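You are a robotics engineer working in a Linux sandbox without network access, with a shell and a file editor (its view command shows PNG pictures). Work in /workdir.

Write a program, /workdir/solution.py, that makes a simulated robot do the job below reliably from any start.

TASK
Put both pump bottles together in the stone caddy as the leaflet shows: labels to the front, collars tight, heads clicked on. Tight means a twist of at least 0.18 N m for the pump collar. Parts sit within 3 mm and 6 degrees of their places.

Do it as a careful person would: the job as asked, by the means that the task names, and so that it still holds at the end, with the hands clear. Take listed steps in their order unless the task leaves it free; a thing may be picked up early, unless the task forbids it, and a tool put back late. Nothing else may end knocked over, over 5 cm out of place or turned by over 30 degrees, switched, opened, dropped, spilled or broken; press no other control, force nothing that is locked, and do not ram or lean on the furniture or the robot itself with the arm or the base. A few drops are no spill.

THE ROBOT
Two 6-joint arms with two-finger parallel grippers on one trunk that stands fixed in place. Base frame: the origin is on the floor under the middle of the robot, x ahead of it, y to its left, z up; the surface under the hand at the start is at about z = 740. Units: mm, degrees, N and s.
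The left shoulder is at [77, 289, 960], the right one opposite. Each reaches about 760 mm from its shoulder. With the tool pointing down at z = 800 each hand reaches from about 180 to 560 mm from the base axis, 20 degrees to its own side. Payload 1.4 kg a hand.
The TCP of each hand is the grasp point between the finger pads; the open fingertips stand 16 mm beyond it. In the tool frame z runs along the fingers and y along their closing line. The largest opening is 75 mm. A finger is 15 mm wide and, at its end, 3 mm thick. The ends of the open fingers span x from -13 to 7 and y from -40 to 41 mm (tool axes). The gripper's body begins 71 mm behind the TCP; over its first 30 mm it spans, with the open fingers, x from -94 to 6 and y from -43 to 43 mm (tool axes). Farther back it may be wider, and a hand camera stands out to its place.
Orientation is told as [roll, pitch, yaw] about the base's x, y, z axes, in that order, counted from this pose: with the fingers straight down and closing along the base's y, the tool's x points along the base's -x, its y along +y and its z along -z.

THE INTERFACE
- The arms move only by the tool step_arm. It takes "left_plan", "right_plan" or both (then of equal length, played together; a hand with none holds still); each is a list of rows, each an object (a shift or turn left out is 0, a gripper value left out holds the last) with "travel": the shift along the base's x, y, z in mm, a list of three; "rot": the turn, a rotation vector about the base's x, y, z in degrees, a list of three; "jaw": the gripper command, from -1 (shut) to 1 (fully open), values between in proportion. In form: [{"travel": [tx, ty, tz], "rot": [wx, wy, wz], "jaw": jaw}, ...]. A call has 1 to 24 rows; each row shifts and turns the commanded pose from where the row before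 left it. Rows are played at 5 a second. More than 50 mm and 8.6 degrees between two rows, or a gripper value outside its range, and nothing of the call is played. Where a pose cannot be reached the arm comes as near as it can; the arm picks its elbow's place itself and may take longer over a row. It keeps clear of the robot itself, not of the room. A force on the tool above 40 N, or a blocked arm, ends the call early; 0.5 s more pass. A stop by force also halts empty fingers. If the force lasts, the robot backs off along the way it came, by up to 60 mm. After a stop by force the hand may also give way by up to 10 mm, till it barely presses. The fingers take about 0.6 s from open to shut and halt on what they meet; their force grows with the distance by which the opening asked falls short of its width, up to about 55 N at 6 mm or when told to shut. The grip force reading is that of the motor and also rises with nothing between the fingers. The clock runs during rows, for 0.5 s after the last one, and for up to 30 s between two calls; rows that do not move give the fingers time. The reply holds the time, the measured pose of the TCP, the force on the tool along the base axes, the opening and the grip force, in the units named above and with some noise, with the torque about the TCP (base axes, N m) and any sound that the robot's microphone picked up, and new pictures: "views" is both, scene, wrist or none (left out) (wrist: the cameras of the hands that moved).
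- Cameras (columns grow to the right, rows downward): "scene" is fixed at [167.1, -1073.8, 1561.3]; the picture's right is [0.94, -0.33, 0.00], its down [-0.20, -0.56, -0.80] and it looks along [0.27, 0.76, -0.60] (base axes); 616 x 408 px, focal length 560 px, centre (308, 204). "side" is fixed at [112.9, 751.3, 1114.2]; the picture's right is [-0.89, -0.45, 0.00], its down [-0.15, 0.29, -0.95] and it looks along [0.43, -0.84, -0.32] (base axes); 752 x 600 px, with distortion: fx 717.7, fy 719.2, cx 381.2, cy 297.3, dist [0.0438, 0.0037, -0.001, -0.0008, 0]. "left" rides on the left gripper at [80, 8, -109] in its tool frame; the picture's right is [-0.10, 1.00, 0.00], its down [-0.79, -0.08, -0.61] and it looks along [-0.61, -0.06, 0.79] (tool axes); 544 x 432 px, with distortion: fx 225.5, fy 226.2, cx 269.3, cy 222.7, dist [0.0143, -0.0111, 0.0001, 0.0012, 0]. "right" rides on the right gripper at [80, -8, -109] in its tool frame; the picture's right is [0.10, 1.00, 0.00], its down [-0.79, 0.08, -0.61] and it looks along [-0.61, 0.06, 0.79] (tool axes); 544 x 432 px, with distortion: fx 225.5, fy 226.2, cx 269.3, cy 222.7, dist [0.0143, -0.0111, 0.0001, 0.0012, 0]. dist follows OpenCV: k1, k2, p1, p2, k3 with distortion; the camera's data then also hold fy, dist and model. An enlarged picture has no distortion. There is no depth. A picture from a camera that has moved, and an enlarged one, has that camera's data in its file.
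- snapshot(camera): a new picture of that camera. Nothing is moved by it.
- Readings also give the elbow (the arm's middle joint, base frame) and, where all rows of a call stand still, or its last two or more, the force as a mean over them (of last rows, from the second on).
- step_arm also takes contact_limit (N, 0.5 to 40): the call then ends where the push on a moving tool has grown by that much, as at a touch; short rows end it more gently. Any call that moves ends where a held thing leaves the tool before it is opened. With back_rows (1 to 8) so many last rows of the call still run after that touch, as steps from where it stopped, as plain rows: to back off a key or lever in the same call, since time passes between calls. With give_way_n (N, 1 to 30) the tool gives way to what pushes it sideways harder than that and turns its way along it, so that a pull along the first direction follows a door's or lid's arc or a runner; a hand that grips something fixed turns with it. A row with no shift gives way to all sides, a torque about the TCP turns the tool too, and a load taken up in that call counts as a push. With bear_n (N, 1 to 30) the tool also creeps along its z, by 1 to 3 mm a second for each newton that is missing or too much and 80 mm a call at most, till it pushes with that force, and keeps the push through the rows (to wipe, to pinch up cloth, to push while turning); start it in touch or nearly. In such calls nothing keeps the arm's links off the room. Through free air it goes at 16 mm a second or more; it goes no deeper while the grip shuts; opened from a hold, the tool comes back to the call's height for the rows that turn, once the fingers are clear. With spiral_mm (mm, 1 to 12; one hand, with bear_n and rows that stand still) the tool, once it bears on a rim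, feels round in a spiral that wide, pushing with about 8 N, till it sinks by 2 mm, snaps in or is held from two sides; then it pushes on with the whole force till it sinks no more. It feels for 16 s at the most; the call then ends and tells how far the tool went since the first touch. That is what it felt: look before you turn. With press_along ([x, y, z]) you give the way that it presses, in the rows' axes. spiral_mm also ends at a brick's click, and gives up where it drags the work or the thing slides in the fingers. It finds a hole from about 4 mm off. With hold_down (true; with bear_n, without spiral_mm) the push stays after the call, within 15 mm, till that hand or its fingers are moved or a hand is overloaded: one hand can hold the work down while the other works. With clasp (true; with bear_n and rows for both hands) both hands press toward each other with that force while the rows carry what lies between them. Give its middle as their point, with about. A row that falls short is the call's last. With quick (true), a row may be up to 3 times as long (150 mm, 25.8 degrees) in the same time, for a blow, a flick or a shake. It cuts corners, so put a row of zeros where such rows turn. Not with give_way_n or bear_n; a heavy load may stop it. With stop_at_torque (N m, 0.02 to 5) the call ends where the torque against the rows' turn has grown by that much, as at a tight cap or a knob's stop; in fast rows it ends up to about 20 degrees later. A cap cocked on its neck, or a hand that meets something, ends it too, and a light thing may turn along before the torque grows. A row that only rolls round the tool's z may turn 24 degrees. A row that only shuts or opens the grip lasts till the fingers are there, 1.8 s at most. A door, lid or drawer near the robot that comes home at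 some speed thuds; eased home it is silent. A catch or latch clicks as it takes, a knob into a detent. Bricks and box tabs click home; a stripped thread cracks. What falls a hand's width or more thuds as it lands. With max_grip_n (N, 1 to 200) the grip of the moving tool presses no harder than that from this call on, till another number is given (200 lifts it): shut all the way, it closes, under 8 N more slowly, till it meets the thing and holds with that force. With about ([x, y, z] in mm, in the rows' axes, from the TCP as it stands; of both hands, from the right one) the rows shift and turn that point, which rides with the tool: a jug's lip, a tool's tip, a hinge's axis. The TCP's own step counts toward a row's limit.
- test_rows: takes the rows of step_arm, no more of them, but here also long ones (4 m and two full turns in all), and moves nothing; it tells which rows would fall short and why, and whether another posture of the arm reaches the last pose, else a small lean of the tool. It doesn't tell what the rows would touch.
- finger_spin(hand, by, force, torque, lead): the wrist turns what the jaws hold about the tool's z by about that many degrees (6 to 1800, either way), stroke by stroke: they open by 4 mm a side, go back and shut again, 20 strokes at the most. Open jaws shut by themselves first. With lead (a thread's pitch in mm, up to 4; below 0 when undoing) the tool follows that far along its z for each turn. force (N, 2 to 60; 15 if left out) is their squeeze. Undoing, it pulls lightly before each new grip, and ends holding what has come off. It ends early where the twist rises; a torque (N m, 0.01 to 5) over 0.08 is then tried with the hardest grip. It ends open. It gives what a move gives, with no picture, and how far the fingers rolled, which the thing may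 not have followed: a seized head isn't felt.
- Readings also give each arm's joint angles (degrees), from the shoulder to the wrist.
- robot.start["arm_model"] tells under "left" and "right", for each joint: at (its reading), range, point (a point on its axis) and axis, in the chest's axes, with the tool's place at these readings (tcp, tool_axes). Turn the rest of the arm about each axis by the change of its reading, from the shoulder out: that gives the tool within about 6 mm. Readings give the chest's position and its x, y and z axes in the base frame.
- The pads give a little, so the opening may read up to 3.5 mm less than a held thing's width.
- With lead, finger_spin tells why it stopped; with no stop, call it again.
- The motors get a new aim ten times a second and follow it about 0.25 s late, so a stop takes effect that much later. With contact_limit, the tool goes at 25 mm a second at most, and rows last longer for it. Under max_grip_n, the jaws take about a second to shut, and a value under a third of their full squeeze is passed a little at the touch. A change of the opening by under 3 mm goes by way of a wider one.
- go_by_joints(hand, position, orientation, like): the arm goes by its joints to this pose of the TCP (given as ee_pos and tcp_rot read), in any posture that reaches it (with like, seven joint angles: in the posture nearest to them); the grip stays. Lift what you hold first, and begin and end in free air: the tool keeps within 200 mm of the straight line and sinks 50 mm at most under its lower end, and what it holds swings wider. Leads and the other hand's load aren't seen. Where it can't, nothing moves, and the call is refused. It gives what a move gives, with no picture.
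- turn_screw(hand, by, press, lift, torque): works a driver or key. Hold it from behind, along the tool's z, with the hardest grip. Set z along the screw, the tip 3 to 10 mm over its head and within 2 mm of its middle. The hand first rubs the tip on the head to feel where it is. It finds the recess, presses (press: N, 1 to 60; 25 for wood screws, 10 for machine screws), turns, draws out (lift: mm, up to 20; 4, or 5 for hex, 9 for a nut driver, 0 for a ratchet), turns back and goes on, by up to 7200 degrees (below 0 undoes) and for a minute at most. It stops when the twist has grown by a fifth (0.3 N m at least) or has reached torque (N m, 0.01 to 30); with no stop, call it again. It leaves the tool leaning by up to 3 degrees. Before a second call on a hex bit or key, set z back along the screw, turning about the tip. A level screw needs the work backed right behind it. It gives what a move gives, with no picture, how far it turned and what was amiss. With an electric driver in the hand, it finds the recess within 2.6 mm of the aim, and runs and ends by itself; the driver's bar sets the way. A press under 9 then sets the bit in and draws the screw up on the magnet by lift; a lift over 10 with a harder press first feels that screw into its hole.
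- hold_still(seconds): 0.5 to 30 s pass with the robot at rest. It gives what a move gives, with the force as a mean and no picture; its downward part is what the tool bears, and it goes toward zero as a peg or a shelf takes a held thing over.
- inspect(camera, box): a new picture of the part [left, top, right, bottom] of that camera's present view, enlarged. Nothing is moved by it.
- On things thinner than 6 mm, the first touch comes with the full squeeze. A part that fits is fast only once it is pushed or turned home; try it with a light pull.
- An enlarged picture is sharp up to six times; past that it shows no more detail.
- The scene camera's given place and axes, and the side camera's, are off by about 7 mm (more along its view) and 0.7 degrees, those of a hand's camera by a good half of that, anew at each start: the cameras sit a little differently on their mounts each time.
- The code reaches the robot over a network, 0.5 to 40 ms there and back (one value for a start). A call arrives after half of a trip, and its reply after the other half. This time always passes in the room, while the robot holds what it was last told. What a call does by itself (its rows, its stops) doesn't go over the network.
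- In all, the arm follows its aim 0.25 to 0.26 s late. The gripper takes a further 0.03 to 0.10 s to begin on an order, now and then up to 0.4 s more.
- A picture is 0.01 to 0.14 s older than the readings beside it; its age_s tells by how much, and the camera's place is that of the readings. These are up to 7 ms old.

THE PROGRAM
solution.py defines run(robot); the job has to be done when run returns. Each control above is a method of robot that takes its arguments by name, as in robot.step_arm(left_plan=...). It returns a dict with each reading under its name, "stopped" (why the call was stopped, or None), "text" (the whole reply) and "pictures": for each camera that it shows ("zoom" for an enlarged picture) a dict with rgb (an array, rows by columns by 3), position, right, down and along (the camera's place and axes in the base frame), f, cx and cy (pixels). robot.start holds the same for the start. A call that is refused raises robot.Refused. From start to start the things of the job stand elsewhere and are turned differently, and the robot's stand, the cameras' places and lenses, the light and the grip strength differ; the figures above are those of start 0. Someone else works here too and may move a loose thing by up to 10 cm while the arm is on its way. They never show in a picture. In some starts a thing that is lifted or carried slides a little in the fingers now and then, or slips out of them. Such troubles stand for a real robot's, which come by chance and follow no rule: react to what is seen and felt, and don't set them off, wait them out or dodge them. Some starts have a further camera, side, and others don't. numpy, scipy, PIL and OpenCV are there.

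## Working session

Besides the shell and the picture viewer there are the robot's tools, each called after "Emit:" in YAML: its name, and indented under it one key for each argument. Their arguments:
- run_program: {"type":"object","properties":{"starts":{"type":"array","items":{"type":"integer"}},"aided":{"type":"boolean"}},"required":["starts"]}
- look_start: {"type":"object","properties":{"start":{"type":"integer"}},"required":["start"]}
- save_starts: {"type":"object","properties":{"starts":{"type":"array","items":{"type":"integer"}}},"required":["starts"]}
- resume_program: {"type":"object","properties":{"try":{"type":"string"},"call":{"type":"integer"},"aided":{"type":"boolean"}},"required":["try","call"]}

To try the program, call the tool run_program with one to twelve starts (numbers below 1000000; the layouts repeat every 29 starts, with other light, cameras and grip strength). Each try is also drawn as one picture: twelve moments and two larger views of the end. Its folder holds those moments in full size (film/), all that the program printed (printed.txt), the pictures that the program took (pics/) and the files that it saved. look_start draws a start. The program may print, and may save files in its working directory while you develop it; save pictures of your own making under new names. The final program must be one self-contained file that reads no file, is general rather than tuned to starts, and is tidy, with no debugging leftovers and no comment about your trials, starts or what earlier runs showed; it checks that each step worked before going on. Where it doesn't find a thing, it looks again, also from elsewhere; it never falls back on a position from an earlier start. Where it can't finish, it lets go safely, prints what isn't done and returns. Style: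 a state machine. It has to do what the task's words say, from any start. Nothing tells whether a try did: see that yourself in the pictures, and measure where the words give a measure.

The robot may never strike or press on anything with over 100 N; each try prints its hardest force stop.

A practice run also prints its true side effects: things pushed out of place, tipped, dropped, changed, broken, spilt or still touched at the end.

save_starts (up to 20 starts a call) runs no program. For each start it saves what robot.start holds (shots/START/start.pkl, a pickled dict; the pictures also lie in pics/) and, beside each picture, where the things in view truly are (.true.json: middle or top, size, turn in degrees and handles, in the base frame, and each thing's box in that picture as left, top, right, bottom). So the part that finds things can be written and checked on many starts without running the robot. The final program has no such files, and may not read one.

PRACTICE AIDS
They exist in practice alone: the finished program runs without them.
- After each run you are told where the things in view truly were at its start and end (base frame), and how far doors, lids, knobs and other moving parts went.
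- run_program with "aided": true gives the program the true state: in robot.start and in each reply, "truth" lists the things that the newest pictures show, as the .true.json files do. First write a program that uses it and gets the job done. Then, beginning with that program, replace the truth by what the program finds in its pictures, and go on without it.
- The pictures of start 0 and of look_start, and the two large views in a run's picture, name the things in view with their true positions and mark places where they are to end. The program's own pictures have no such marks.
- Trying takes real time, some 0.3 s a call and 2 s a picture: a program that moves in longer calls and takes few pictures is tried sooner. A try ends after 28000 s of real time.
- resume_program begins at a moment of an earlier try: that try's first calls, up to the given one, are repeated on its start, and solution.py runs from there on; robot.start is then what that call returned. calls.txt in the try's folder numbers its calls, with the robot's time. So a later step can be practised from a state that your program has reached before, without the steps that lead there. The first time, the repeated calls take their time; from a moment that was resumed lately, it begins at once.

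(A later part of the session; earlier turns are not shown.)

```bash
cd /workdir && cat src/20_vision.py
```

```text
# ---------------------------------------------------------------------------- pictures

PIXEL_CENTRE = 0.5
BLACK_LEVEL = 12.0
CONTOUR_POINTS = 260


def camera_pose(data):
    return pose(Rotation.from_matrix(np.c_[data["right"], data["down"], data["along"]]).as_matrix(), data["position"])


def morph(image, operation, size):
    kernel = cv2.getStructuringElement(cv2.MORPH_ELLIPSE, (max(int(size) | 1, 3),) * 2)
    if image.dtype == bool:
        return cv2.morphologyEx(image.astype(np.uint8), operation, kernel) > 0
    return cv2.morphologyEx(image, operation, kernel)


class Picture:
    """An undistorted picture, with the camera that took it."""

    def __init__(self, camera, data):
        self.camera, self.rgb = camera, np.ascontiguousarray(data["rgb"], np.uint8)
        self.f, self.centre = data["f"], np.array([data["cx"], data["cy"]]) - PIXEL_CENTRE
        self.size = np.array(self.rgb.shape[1::-1])
        if data.get("dist") is not None:
            given = np.array([[self.f, 0, self.centre[0]], [0, data["fy"], self.centre[1]], [0, 0, 1]])
            ideal = given.copy()
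            ideal[1, 1] = self.f
            maps = cv2.initUndistortRectifyMap(given, np.asarray(data["dist"], float), None, ideal,
                                               self.rgb.shape[1::-1], cv2.CV_32FC1)
            self.rgb = cv2.remap(self.rgb, *maps, cv2.INTER_CUBIC, borderMode=cv2.BORDER_REPLICATE)
        self.smooth = cv2.GaussianBlur(self.rgb.astype(np.float32), (0, 0), 0.7)

    def pixels(self, local):
        return self.f * local[..., :2] / np.maximum(local[..., 2:], 1) + self.centre

    def project(self, points):
        return self.pixels(apply(inv(self.camera.pose), points))

    def on_level(self, pixels, z):
        """Where the rays through these pixels meet the level plane at height z."""
        eye = self.camera.pose
        flat = (np.asarray(pixels, float) - self.centre) / self.f
        rays = unit(np.concatenate([flat, np.ones_like(flat[..., :1])], -1)) @ eye[:3, :3].T
        return eye[:3, 3] + rays * (z - eye[2, 3]) / np.minimum(rays[..., 2:], -0.02)

    def holds(self, pixels, border=3):
        return ((pixels > border) & (pixels < self.size - 1 - border)).all(-1)

    def sample(self, pixels):
        pixels = pixels.astype(np.float32)
        return cv2.remap(self.smooth, pixels[..., 0], pixels[..., 1], cv2.INTER_LINEAR,
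                         borderMode=cv2.BORDER_REPLICATE)

    def showing(self, image):
        other = copy.copy(self)
        other.smooth = image
        return other

    def reduced(self, factor):
        other = self.showing(cv2.resize(self.smooth, None, fx=factor, fy=factor, interpolation=cv2.INTER_AREA))
        other.f, other.centre = self.f * factor, (self.centre + PIXEL_CENTRE) * factor - PIXEL_CENTRE
        other.size = np.array(other.smooth.shape[1::-1])
        return other

    def adopt(self, other, mask):
        """A mask of another picture from the same place, as it lies in this one."""
        scale = self.f / other.f
        return cv2.warpAffine(mask.astype(np.uint8), np.c_[scale * np.eye(2), self.centre - scale * other.centre],
                              self.smooth.shape[1::-1]) > 0

    def scale_at(self, point):
        """Pixels per mm."""
        return self.f / max(apply(inv(self.camera.pose), point)[2], 40)

    def silhouette(self, shape, placed, grow=0.0):
        mask = np.zeros(self.smooth.shape[:2], np.uint8)
        seen = inv(self.camera.pose) @ placed
        for solid in shape.solids:
            local = apply(seen, solid.points)
            if local[:, 2].min() > 5:
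                corners = cv2.convexHull((16 * self.pixels(local)).astype(np.int32))
                cv2.fillConvexPoly(mask, corners, 1, shift=4)
                if grow:
                    cv2.polylines(mask, [corners], True, 1, math.ceil(2 * grow * self.f / local[:, 2].mean()), shift=4)
        return mask > 0

    def tones(self, bare):
        """Masks of the colours that stand out from the bare table, and the lightness against it."""
        logs = np.log(self.smooth + BLACK_LEVEL)
        logs -= np.median(logs[bare], axis=0)
        red, blue, light = logs[..., 0] - logs[..., 1], logs[..., 2] - logs[..., 1], logs.mean(2)
        tones = {"warm": (red > 0.11) & (red - blue > 0.2), "green": (red + blue < -0.25) & (red < -0.1),
                 "blue": blue - red > 0.42}
        tones["grey"] = ((blue - red > 0.055) | (light < -0.9)) & ~np.any(list(tones.values()), axis=0)
        return tones, light

    def coils(self, scale):
        """The same view, near one where wires lie side by side and else near zero; scale is in pixels per mm."""
        shrink = min(1.0, 3.5 / scale)
        grey = cv2.resize(self.smooth.mean(2), None, fx=shrink, fy=shrink, interpolation=cv2.INTER_AREA)
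        bright, dark = (morph(grey, way, 2 + 2 * scale * shrink) for way in (cv2.MORPH_CLOSE, cv2.MORPH_OPEN))
        wires = np.clip((bright - dark) / (bright + 3 * BLACK_LEVEL) / 0.15 - 0.4, 0, 1)
        return self.showing(cv2.resize(morph(wires, cv2.MORPH_CLOSE, 5.5 * scale * shrink), self.rgb.shape[1::-1]))


class Trace:
    """The contour of a shape, placed in a camera's frame, as it should appear in a picture."""

    def __init__(self, picture, shape, placed, phase, hidden, count):
        turn = spin(Z, phase)
        points, tangents, outer = shape.contour(inv(placed @ turn)[:3, 3], count)
        points, tangents = apply(turn, points), apply(turn, tangents)
        local = apply(placed, points)
        pixels = picture.pixels(local)
        seen = picture.holds(pixels) & (local[:, 2] > 20)
        seen[seen] = ~hidden(local[seen], outer[seen, None])
        self.share = seen[outer].sum() / max(outer.sum(), 1)
        self.picture, self.shape = picture, shape
        self.pixels, self.outer, self.radii = pixels[seen], outer[seen], norm(points[seen, :2], axis=1)
        planes = np.cross(tangents[seen] @ placed[:3, :3].T, local[seen])
        planes /= np.maximum(norm(planes[:, :2], axis=1, keepdims=True), 1e-9)
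        self.normals = planes[:, :2]
        pull = planes * picture.f / local[seen, 2:] @ placed[:3, :3]
        self.slopes = np.c_[pull, np.cross(points[seen], pull) * DEG]

    def contrast(self, inside, outside):
        """How much the change of colour across the contour looks like this shape's edge."""
        change = 2 * (inside - outside) / (inside + outside + 2 * BLACK_LEVEL)
        size = np.sqrt((change * change) @ np.full(3, 1 / 3, np.float32))
        tinted = np.clip(change @ self.shape.tint, self.shape.either * size, 2 * size)
        return np.where(self.outer[:, None], tinted, size)

    def measure(self, reach):
        """The offset along each normal to the most likely edge, and that edge's contrast."""
        steps = np.arange(-math.ceil(reach) - 2, math.ceil(reach) + 3)
        line = self.pixels[:, None] + steps[:, None] * self.normals[:, None]
        along = self.normals[:, None, ::-1] * [1.3, -1.3]
        colours = sum(self.picture.sample(line + side * along) for side in (-1.5, -0.5, 0.5, 1.5)) / 4
        slope = norm(colours[:, :-2] - colours[:, 2:], axis=2)
        before, here, after = slope[:, :-2], slope[:, 1:-1], slope[:, 2:]
        peak = 0.5 * (before - after) / np.minimum(before - 2 * here + after, -1e-6)
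        offsets = steps[2:-2] + np.clip(peak, -0.5, 0.5)
        strength = self.contrast(colours[:, :-4], colours[:, 4:]) * ((here >= before) & (here >= after))
        best = np.argmax(strength / (strength + 0.3) * np.exp(-0.7 * (offsets / reach) ** 2), axis=1)
        index = np.arange(len(best))
        return offsets[index, best], strength[index, best]

    def sweep(self, blurred, shifts, stride):
        """How well the contour matches the blurred picture at each of these shifts."""
        def colours(way):
            return blurred.sample((self.pixels + stride * way)[:, None] + shifts)

        across, along = (self.contrast(colours(-way), colours(way))
                         for way in (0.8 * self.normals, self.normals[:, ::-1] * [1.6, -1.6]))
        return np.average(across / (across + along + 0.2), 0, np.where(self.outer, 1, 0.3))


class Fit:
    """A shape fitted to a picture, from a placement in the camera's frame and its covariance.

    step is the change to that placement and information what the picture tells about it. share is
    the part of the outline that is in view, and match the part of that on which an edge was found.
    """

    def __init__(self, picture, shape, placed, spread, hidden):
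        self.picture, self.shape, self.placed, self.spread, self.hidden = picture, shape, placed, spread, hidden
        self.scale = picture.f / max(apply(placed, shape.middle)[2], 40)
        self.noise = math.hypot(0.4, shape.rough * self.scale)
        self.step, self.information, self.match, self.share, self.surprise = np.zeros(6), None, 0.0, 0.0, 0.0
        self.count, self.phase = CONTOUR_POINTS, 0.0
        self.retrace()
        self.count = int(CONTOUR_POINTS * np.clip(0.7 * CONTOUR_POINTS / (len(self.trace.outer) + 1), 1, 4))

    def best(self):
        """The best fit that is reached from the most promising starts; a middling one serves as a start itself."""
        best = self
        for start in self.starts()[:self.shape.tries] if self.retrace() else ():
            best = max(best, copy.copy(self).refine(*start), key=Fit.merit)
            if best.match > 0.88:
                return best
        if best.match < 0.4:
            return best
        again = copy.copy(best).refine(best.phase, best.step, 2 * self.shape.detail * self.scale)
        return max(best, again, key=Fit.merit)

    def spun(self):
        """The fits that are reached from this one after all turns about the shape's axis."""
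        loose = copy.copy(self)
        loose.spread = self.spread + variances((0, 0, 0, 0, 0, 5))
        return [copy.copy(loose).refine(phase, self.step, 3 * self.scale) for phase in range(0, 360, 10)]

    def spout(self):
        """The points of a head's spout that were found less those that were not, as a part of its outline."""
        jutting = self.trace.outer & (self.trace.radii > 19)
        return self.match and (2 * self.found[jutting].sum() - jutting.sum()) / self.trace.outer.sum()

    def merit(self):
        return self.match - 0.005 * self.surprise

    def refine(self, phase, step, first):
        self.phase, self.step = phase, step
        last = max(2.0, 2.5 * self.noise)
        first = max(first, 1.5 * last)
        for reach in [first, first, *np.geomspace(first, last, 2 + int(2.2 * math.log(first / last)))]:
            if not self.retrace():
                self.match = 0.0
                break
            self.improve(reach)
        return self

    def retrace(self):
        placed = self.placed @ screw(self.step)
        self.trace = Trace(self.picture, self.shape, placed, self.phase, self.hidden, self.count)
        self.share = self.trace.share
        return self.trace.outer.sum() >= 15

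    def starts(self):
        """Slides the contour to its best match, at each phase and at steps along its most doubtful warp.

        Returns for each the phase, the step and how far the points may still be off, the best first.
        """
        middles = self.picture.pixels(np.array([apply(self.placed @ screw(step), self.shape.middle)
                                                for step in 0.1 * np.eye(7, 6)]))
        drift = 10 * (middles[:6] - middles[6]).T
        across = drift @ self.spread @ drift.T
        gain = self.spread @ drift.T @ inv(across)
        warps = (np.eye(6) - gain @ drift) @ np.linalg.cholesky(self.spread)
        effects = self.trace.slopes @ warps / math.sqrt(len(self.trace.outer))
        _, strays, ways = np.linalg.svd(effects, full_matrices=False)
        reach, detail = 3.5 * math.sqrt(np.linalg.eigvalsh(across)[1]), self.shape.detail * self.scale
        stride = max(1.5, min(max(norm(strays), 3 * self.noise), detail), reach / 28)
        steps = np.arange(-math.ceil(reach / stride), math.ceil(reach / stride) + 1) * stride
        shifts = np.stack(np.meshgrid(steps, steps), -1).reshape(-1, 2)
        odds = (shifts @ inv(across) * shifts).sum(1)
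        blurred = self.picture.showing(cv2.GaussianBlur(self.picture.smooth, (0, 0), 0.35 * stride))
        extent = min(int(4 * strays[0] / stride), 3)
        options = []
        for phase, warp in itertools.product(self.shape.phases, np.arange(-extent, extent + 1) * 3 / (extent + 0.7)):
            self.phase, self.step = phase, warp * warps @ ways[0]
            near = odds + warp ** 2 < 13
            if self.retrace():
                values = self.trace.sweep(blurred, shifts[near], stride) * (1 - 0.006 * (odds[near] + warp ** 2))
                options.append((values.max(), phase, self.step + gain @ shifts[near][values.argmax()]))
        off = min(max(2 * stride, 2.5 * norm(strays[1:]), 0.6 * detail), 3 * detail, 40)
        return [(phase, step, off) for _, phase, step in sorted(options, key=lambda option: -option[0])]

    def improve(self, reach):
        """A robust Gauss-Newton step; the seventh unknown is how much the outline seems swollen."""
        trace = self.trace
        offsets, strength = trace.measure(reach)
        slopes = np.c_[trace.slopes, trace.outer]
        prior = np.zeros((7, 7))
        prior[:6, :6], prior[6, 6] = inv(self.spread), (0.5 * self.noise) ** -2
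        trust = strength / (strength + 0.08) * np.where(trace.outer, 1, 0.4)
        trust *= self.shape.worth / math.sqrt(CONTOUR_POINTS * self.count) / max(self.noise, 0.25 * reach) ** 2
        change = np.zeros(7)
        for width in (0.9, 0.6, 0.5):
            weights = trust / (1 + ((offsets - slopes @ change) / (width * reach)) ** 2) ** 2
            normal = slopes.T @ (slopes * weights[:, None])
            change = np.linalg.solve(normal + prior, slopes.T @ (weights * offsets) - prior[:, :6] @ self.step)
        self.step = self.step + change[:6]
        self.information = normal[:6, :6] - np.outer(normal[6, :6], normal[6, :6]) / (normal[6, 6] + prior[6, 6])
        self.found = (abs(offsets - slopes @ change) < 2 * self.noise) & (strength > 0.05)
        self.match = self.found[trace.outer].mean()
        self.surprise = self.step @ prior[:6, :6] @ self.step
```

```bash
cd /workdir && cat src/60_find.py; cat dev/build.py; ls exp; grep -n "inspect" exp/*1*.py | head
```

```text
# ---------------------------------------------------------------------------- searching

WORK_AREA = np.array([[245.0, -740.0], [900.0, 450.0]])
CELLS = box(range(260, 800, 20), range(-700, 441, 20), [TABLE + 12])
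LEAFLET_PLACES = box(range(560, 900, 6), range(-420, 320, 6), [TABLE])
LEAFLET_ATTITUDES = spin(Z, np.arange(-112, -67, 2.0)) @ spin(X, -30)

# The tone of each kind, and the range of its lightness against the table.
LOOKS = {
    "caddy": ("grey", -1.5, -0.25), "stand": ("warm", -2, 0.2), "amber": ("warm", -2, 0.2), "green": ("green", -2.5, 0),
    "barrel": ("grey", -0.35, 1), "spring": ("grey", -0.9, -0.1), "piston": ("blue", -2, 0.2),
    "collar": ("grey", -3, -0.7), "head": ("grey", -3, -0.7),
}
Guess = namedtuple("Guess", "value kind placed")
UNSURE = -0.15  # the evidence of a pixel that tells nothing, between -1 for bare table and 1 for the right tone
OVERHANG = 24  # the pixels by which a thing may jut out of a picture


def patch(xs, ys, zs):
    """A grid of points, half a millimetre apart, on a face."""
    axes = [np.arange(low, high + 0.1, 0.5) for low, high in (xs, ys, zs)]
    return np.stack(np.meshgrid(*axes, indexing="ij"), -1).squeeze()


# Where a thing is lettered, the normal of that face, and the turns after which its outline is the same.
Lettering = namedtuple("Lettering", "points normal turns")
LETTERING = {"caddy": Lettering(patch((-80, 80), (-41, -33), (31, 31)), UP, (0, 180)),
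             **dict.fromkeys(BOTTLES, Lettering(patch((-12, 12), (-25, -25), (46, 71)), (0, -1, 0), (0, 90, 180, 270)))}


class Finder:
    """Finds things by their colour against the table, and tells them apart by their outline.

    Unseen is, for each cell of the table, the chance that a thing there has been overlooked.
    """

    def __init__(self, eyes):
        self.eyes, self.rig, self.scene, self.belief = eyes, eyes.rig, eyes.scene, eyes.belief
        self.leaflet = self.scene.enlist("leaflet")
        self.leaflet_votes = np.zeros((len(LEAFLET_ATTITUDES), len(LEAFLET_PLACES)))
        self.unseen = np.ones(len(CELLS))

    def likeliest(self, lost):
        """Where to look next: a free cell that is little seen, near the other things or where one was lost."""
        def nearness(things):
            return np.max([np.exp(-(norm((CELLS - thing.middle)[:, :2], axis=1) / 170) ** 4) for thing in things], 0)

        across, behind, _ = apply(inv(self.leaflet.pose), CELLS).T
        free = self.scene.distances(np.c_[CELLS, np.full(len(CELLS), 10)], self.scene.obstacles()) > 0
        odds = nearness(self.scene.known()) + (4 * nearness(lost) if lost else 0)
        odds *= self.unseen * free * ((behind < 0) | (abs(across) > 230))
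        neighbours = norm(CELLS[:, None] - CELLS, axis=2) < 45
        best = np.argmax(odds * (neighbours @ odds))
        self.unseen[neighbours[best]] /= 2
        return CELLS[best]

    def scan(self, wide):
        """Checks the known things in a wide picture, and looks closely at whatever else is on the table."""
        camera = wide.camera
        ground = wide.on_level(np.indices(wide.smooth.shape[:2]).T.swapaxes(0, 1)[..., ::-1], TABLE + 10)
        scales = wide.f / apply(inv(camera.pose), ground)[..., 2].clip(40)
        area = ((ground[..., :2] > WORK_AREA[0]) & (ground[..., :2] < WORK_AREA[1])).all(-1)
        table = area & ~self.cover(wide, self.scene.known())
        if table.sum() < 2000:
            return
        cells = wide.project(CELLS)
        self.unseen *= 1 - wide.showing(table * np.minimum(scales, 0.8)).sample(cells[None])[0] * wide.holds(cells, 15)
        tones, light = wide.tones(table)
        coloured = np.any(list(tones.values()), axis=0)
        tones["grey"] |= ~coloured & (morph(light, cv2.MORPH_BLACKHAT, 20 * np.median(scales[table])) > 0.2)
        for tone in ("warm", "green", "blue"):
            rim = morph(tones[tone], cv2.MORPH_DILATE, 7) & tones["grey"]
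            tones[tone], tones["grey"] = tones[tone] | rim, tones["grey"] & ~rim
        bare = area & ~morph(coloured | tones["grey"], cv2.MORPH_DILATE, 3) & (light > -0.5)
        unchecked = [thing for thing in self.scene.known(*LOOKS) if thing.parent is None]
        for _ in range(30):
            for thing in [thing for thing in unchecked if self.eyes.doubt(camera, thing) < 5]:
                unchecked.remove(thing)
                self.check(wide, tones, thing)
            cover = self.cover(wide, [thing for thing in self.scene.known() if thing not in unchecked])
            blobs = [(size, tone, blob) for tone, mask in tones.items()
                     for size, blob in self.blobs(mask & area, bare, cover, scales)]
            if not blobs:
                break
            _, tone, blob = max(blobs, key=lambda each: each[0])
            picture = self.rig.picture(camera, ground[blob], 18)
            guesses = self.guesses(picture, wide, tone, blob, bare & table, cover) if picture else []
            if not any(self.adopt(picture, guess, unchecked) for guess in guesses[:2]):
                area &= ~blob
        self.scene.anchor()

    def cover(self, picture, things):
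        """The part of the picture that the arms and these things fill."""
        mask = np.zeros(picture.smooth.shape[:2], np.uint8)
        for thing in things:
            mask |= picture.silhouette(thing.shape, thing.pose, 4 + 3 * thing.shape.rough)
        for arm in self.scene.arms:
            own = picture.camera is arm.camera
            for shape, placed in arm.outlines():
                mask |= picture.silhouette(shape, placed, 3 if own else 15)
            for *centre, radius in [] if own else place_balls(inv(picture.camera.pose), arm.balls(arm.joints, arm.gap)):
                if centre[2] > 60:
                    cv2.circle(mask, picture.pixels(np.array(centre)).astype(int).tolist(),
                               int((radius + 10) * picture.f / centre[2]), 1, -1)
        return mask > 0

    @staticmethod
    def blobs(mask, table, cover, scales):
        """The patches of the mask that have the bulk of a thing and table around them, with their area."""
        _, labels = cv2.connectedComponents(morph(mask & ~cover, cv2.MORPH_CLOSE, 3).astype(np.uint8))
        sizes = np.bincount(labels.ravel(), (scales ** -2.0).ravel())
        thick = cv2.distanceTransform((labels > 0).astype(np.uint8), cv2.DIST_L2, 3) > np.maximum(4.5 * scales, 1.5)
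        for label in np.unique(labels[thick]):
            blob = labels == label
            around = morph(blob, cv2.MORPH_DILATE, 9) & ~morph(blob, cv2.MORPH_DILATE, 5)
            shown = around & ~cover
            if sizes[label] < 45000 and (shown & table).sum() > 0.15 * around.sum() + 0.35 * shown.sum():
                yield sizes[label], blob

    def guesses(self, picture, wide, tone, blob, bare, cover):
        """What the patch may be and how it would lie, the best guess first."""
        middle = np.argwhere(blob).mean(0)[::-1]
        scale = picture.scale_at(wide.on_level(middle, TABLE + 20))
        factor = min(1.0, 1 / scale)
        small = picture.reduced(factor)
        near, bare, cover = (small.adopt(wide, mask) for mask in (blob, bare, cover))
        if not bare.any():
            return []
        tones, light = small.tones(bare)
        unsure = cover | np.any([mask for name, mask in tones.items() if name != tone], axis=0)
        found = []
        for kind, (own_tone, darkest, lightest) in LOOKS.items():
            shape = SHAPES[kind]
            if own_tone != tone:
                continue
            mask = picture.coils(scale).reduced(factor).smooth > 0.5 if kind == "spring" else tones[tone]
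            mask = morph(mask, cv2.MORPH_CLOSE, 4)
            evidence = np.where(unsure | (mask & ~morph(near, cv2.MORPH_DILATE, 16)), UNSURE, 2.0 * mask - 1)
            options = []
            for down in RESTS[kind] if self.scene.lost(kind) else RESTS[kind][:1]:
                for turn in range(0, 360, 10):
                    attitude = spin(Z, turn) @ pose(swing(down, -UP))
                    value, placed = self.match(small, evidence, kind, attitude, wide, middle)
                    options.append(Guess(value * (1 if down is RESTS[kind][0] else 0.97), kind, placed))
            best = max(options, key=lambda guess: guess.value)
            inside = small.silhouette(shape, best.placed)
            shown = inside & ~unsure
            filled = best.value > 0.4 * inside.sum() and mask[shown].sum() > 0.65 * shown.sum()
            if filled and darkest < np.median(light[shown]) < lightest:
                found.append(best)
        return sorted(found, key=lambda guess: -guess.value)

    @staticmethod
    def match(picture, evidence, kind, attitude, wide, pixel):
        """Slides a thing over the table, from the ray through a pixel of the wide picture, to the most evidence."""
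        shape = SHAPES[kind]
        height = apply(resting(kind, attitude, np.zeros(2)), shape.middle)[2]
        middle = wide.on_level(pixel, height)
        inside = picture.silhouette(shape, resting(kind, attitude, middle))
        outside = morph(inside, cv2.MORPH_DILATE, 7)
        left, top, width, high = cv2.boundingRect(outside.astype(np.uint8))
        if not width:
            return 0.0, resting(kind, attitude, middle)
        template = (1.5 * inside - 0.5 * outside)[top:top + high, left:left + width]
        padded = np.pad(evidence.astype(np.float32), OVERHANG, constant_values=UNSURE)
        _, value, _, corner = cv2.minMaxLoc(cv2.matchTemplate(padded, template.astype(np.float32), cv2.TM_CCORR))
        pixel = picture.project(middle) + corner - (left, top) - OVERHANG
        return value, resting(kind, attitude, picture.on_level(pixel, height))

    def adopt(self, picture, guess, unchecked):
        """Takes a guess for true if its edges bear it out: as a known thing seen anew, a lost one, or a new one."""
        camera, shape = picture.camera, SHAPES[guess.kind]
        middle = apply(guess.placed, shape.middle)
        carry = carried(inv(shift(*middle)) @ guess.placed)
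        slack = math.sqrt(np.trace(self.belief.spread(None, camera)[3:, 3:]))
        spread = carry @ variances((2, 2, 2, slack, slack, 5)) @ carry.T
        along = carry[:, :3] @ (middle - camera.pose[:3, 3]) * (0.01 + 0.015 * slack)
        placed = inv(camera.pose) @ guess.placed
        fit = Fit(picture, shape, placed, spread + np.outer(along, along),
                  self.scene.occlusion(camera, guess.kind, middle, unchecked)).best()
        if fit.match < 0.65 or fit.share < 0.45:
            return False
        twins = [thing for thing in unchecked if thing.kind == guess.kind
                 and norm(thing.middle - middle) < 10 + 4 * self.eyes.doubt(camera, thing)]
        if twins and fit.match < shape.clear:
            return False
        thing = min(twins or self.scene.lost(guess.kind) or [self.scene.enlist(guess.kind)],
                    key=lambda each: norm(each.middle - middle))
        placed = placed @ screw(fit.step)
        if twins:
            unchecked.remove(thing)
            turn = heading((inv(camera.pose @ placed) @ thing.pose)[:3, X])
            placed = placed @ spin(Z, turn)
        else:
            attitude = spin(Z, rotvec(camera.pose @ placed @ inv(guess.placed))[2]) @ guess.placed
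            thing.put(None, resting(guess.kind, attitude, middle), (40, 40, 0.3, 0.3, 0.3, 8))
            thing.trust, thing.fronts = 0, list(LETTERING[guess.kind].turns) if guess.kind in LETTERING else [0]
        self.belief.expect(camera, thing, placed, (1.5, 1.5, 0.03 * norm(placed[:3, 3]), 90, 90, 90),
                           pose(swing(UP, inv(placed)[:3, 3] - shape.middle), shape.middle))
        thing.trust = min(thing.trust + 1, FULL_TRUST)
        if self.eyes.sight(picture, thing):
            self.read_front(picture, thing)
        if fit.match < shape.clear:
            thing.unsettle((0.08 * shape.radius, 0.08 * shape.radius, 0, 0, 0, 3))
        return True

    def check(self, wide, tones, thing):
        """Looks closely at a thing unless it is well known and its colour still shows where it should."""
        shown = wide.silhouette(thing.shape, thing.pose) & ~self.cover(wide, set(self.scene.known()) - {thing})
        if shown.sum() < 25:
            return
        if thing.trust >= FULL_TRUST and thing.is_read and tones[LOOKS[thing.kind][0]][shown].mean() > 0.5:
            return
        picture = self.eyes.close_up(wide.camera, [thing], 0.4)
        seen = picture and self.eyes.sight(picture, thing)
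        if seen:
            thing.trust = min(thing.trust + 1, FULL_TRUST)
            self.read_front(picture, thing)
        elif seen is False:
            thing.trust -= 1 if tones[LOOKS[thing.kind][0]][shown].mean() > 0.15 else FULL_TRUST

    def read_front(self, picture, thing):
        """Narrows down which side of the thing is lettered, and turns its frame to match."""
        for turn in list(thing.fronts):
            if thing.is_read:
                break
            lettered = self.is_lettered(picture, thing, turn)
            if lettered:
                thing.fronts = [turn]
            elif lettered is False:
                thing.fronts.remove(turn)
        if thing.is_read:
            thing.turn_frame(thing.fronts.pop())
            thing.fronts = [0]

    def is_misread(self, cameras, bottle):
        """Whether new pictures show a label on another side of the bottle, or its front blank."""
        pictures = filter(None, (self.eyes.close_up(camera, [bottle]) for camera in cameras))
        seen = {(turn == 0, self.is_lettered(picture, bottle, turn))
                for picture in pictures for turn in LETTERING[bottle.kind].turns}
        return (True, True) not in seen and ((True, False) in seen or (False, True) in seen)

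    def is_lettered(self, picture, thing, turn):
        """True if the side at this turn shows pale strokes, False if it shows bare tinted glass, else None."""
        lettering = LETTERING[thing.kind]
        placed = inv(picture.camera.pose) @ thing.pose @ spin(Z, turn)
        local = apply(placed, lettering.points)
        pixels, few = picture.pixels(local), local[::8, ::8].reshape(-1, 3)
        hidden = self.scene.occlusion(picture.camera, thing.kind, thing.middle, [thing])
        if angle(-few.mean(0), placed[:3, :3] @ lettering.normal) > 75 or picture.scale_at(thing.middle) < 1.2 \
                or not picture.holds(pixels).all() or hidden(few).mean() > 0.1:
            return None
        logs = np.log(picture.sample(pixels) + BLACK_LEVEL)
        tint = np.ptp(logs, axis=2)
        strokes = ((morph(logs.min(2), cv2.MORPH_TOPHAT, 11) > 0.15) & (tint < 0.7)).mean()
        if strokes < 0.03 and np.median(tint) > 0.25 and thing.kind in BOTTLES:
            return False
        return True if strokes > 0.16 else None

    def place_leaflet(self, wide):
        """Votes for the places where the leaflet's outline would have edges on it and print within."""
        steps = np.linspace(0.03, 0.97, 16)
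        sides = [(np.c_[420 * steps - 210, 0 * steps, 0 * steps + z], (0, 0, way)) for z, way in ((9, -1), (307, 1))]
        sides += [(np.c_[0 * steps + 210 * way, 0 * steps, 307 * steps], (way, 0, 0)) for way in (-1, 1)]
        inner, outer = (np.vstack([points + step * np.array(way) for points, way in sides]) for step in (-7, 7))
        face = box(range(-180, 181, 45), [0], range(40, 281, 40))
        light = np.log(wide.smooth[..., 2] + BLACK_LEVEL)
        printed = cv2.blur((morph(light, cv2.MORPH_BLACKHAT, 7) > 0.15).astype(np.float32), (15, 15))
        shown = 1 - self.cover(wide, self.scene.known(*LOOKS)).astype(np.float32)
        layers = wide.showing(cv2.merge([morph(light, cv2.MORPH_CLOSE, 3), np.minimum(10 * printed, 1), shown]))
        for attitude, votes in zip(LEAFLET_ATTITUDES, self.leaflet_votes):
            pixels = [wide.project(LEAFLET_PLACES[:, None] + apply(attitude, each)) for each in (inner, outer, face)]
            within, without, sheet = (layers.sample(each) * wide.holds(each)[..., None] for each in pixels)
            step = (within - without)[..., 0]
            edges = np.clip(np.maximum(step, -0.3 * step) / 0.15, 0, 1) * within[..., 2] * without[..., 2]
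            votes += (edges.mean(1) * (sheet[..., 1] * sheet[..., 2]).mean(1)) ** 2
        turn, place = np.unravel_index(self.leaflet_votes.argmax(), self.leaflet_votes.shape)
        self.leaflet.local, self.leaflet.trust = shift(*LEAFLET_PLACES[place]) @ LEAFLET_ATTITUDES[turn], FULL_TRUST


#!/usr/bin/env python3
"""build.py [extra dev files...]  -> solution.py (no args: the clean final program)"""
import glob,sys
s=''.join(open(f).read() for f in sorted(glob.glob('/workdir/src/*.py'))).rstrip('\n')+'\n'
for f in sys.argv[1:]: s+='\n\n'+(open(f).read() if f.endswith('.py') else f)+'\n'
compile(s,'solution.py','exec');open('/workdir/solution.py','w').write(s);print(len(s.splitlines()),'lines')
base0.py
e1.py
e10.py
e11.py
e2.py
e3.py
e4.py
e5.py
e6.py
e7.py
e8.py
e9.py
h.py
j4.py
exp/e10.py:12:                z=robot.inspect(camera=c.name,box=b)['pictures']['zoom'];k=6*w['f']/z['f']
```

```bash
cd /workdir && cat > tmp/s.py <<'E'
import cv2,glob,numpy as np
fs=sorted(glob.glob('runs/001_start0/pics/*.png'))+sorted(glob.glob('runs/003_start0/pics/*.png'))[:40]
tiles=[]
for f in fs[:60]:
    im=cv2.resize(cv2.imread(f),(128,100));cv2.putText(im,f[7]+':'+f.split('/')[-1][:3],(2,12),0,0.45,(0,255,255),1);tiles.append(im)
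while len(tiles)%10: tiles.append(0*tiles[0])
cv2.imwrite('tmp/b.png',np.vstack([np.hstack(tiles[i:i+10]) for i in range(0,len(tiles),10)]))
E
python -m tmp.s
```

```text
(no output)
```

View /workdir/tmp/b.png

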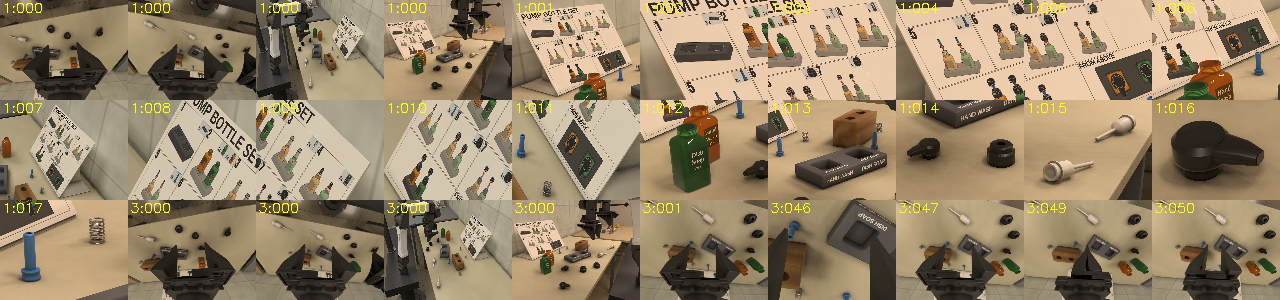

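View /workdir/runs/001_start0/pics/001_zoom.png

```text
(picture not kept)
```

```bash
cd /workdir && python dev/build.py && cp -r src old/v9 && cp solution.py old/solution_v9.py && md5sum solution.py && grep -n -i "open(\|pickle\|imwrite\|truth\|debug\|todo\|print(\|sleep\|np.load\|np.save" solution.py; python dev/lint.py | grep -v "unused local"; md5sum solution.py; tail -5 solution.py
```

```text
2639 lines
3a14a4754ce5c06011d430e844ea4bf6  solution.py
1249:    def open(self, arm, gap):
2112:                print(f"Setback in {state.__name__}: {setback}.")
2178:        self.rig.open(arm, hold.width + 0.85 * hold.room)
2342:            self.rig.open(arm, hold.width + hold.room)
2536:            self.rig.open(arm, hold.width + hold.room)
2584:            self.rig.open(arm, arm.gap + 12)
2625:        print("Not done: " + "; ".join(undone) + "." if undone else "Both pump bottles are put together.")
unused globals {'run'}
attrs never stored ['as_rotvec', 'equations', 'as_matrix', '_replace', 'from_matrix', 'neighbors', 'Refused', 'simplices', 'from_euler', 'step_arm', 'go_by_joints', 'nsimplex', 'snapshot', 'inspect', 'as_euler']
attrs never loaded []
lines 2639 >120: 0 >130: 0 max 120
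3a14a4754ce5c06011d430e844ea4bf6  solution.py
        self.release()


def run(robot):
    Job(robot).run()
```

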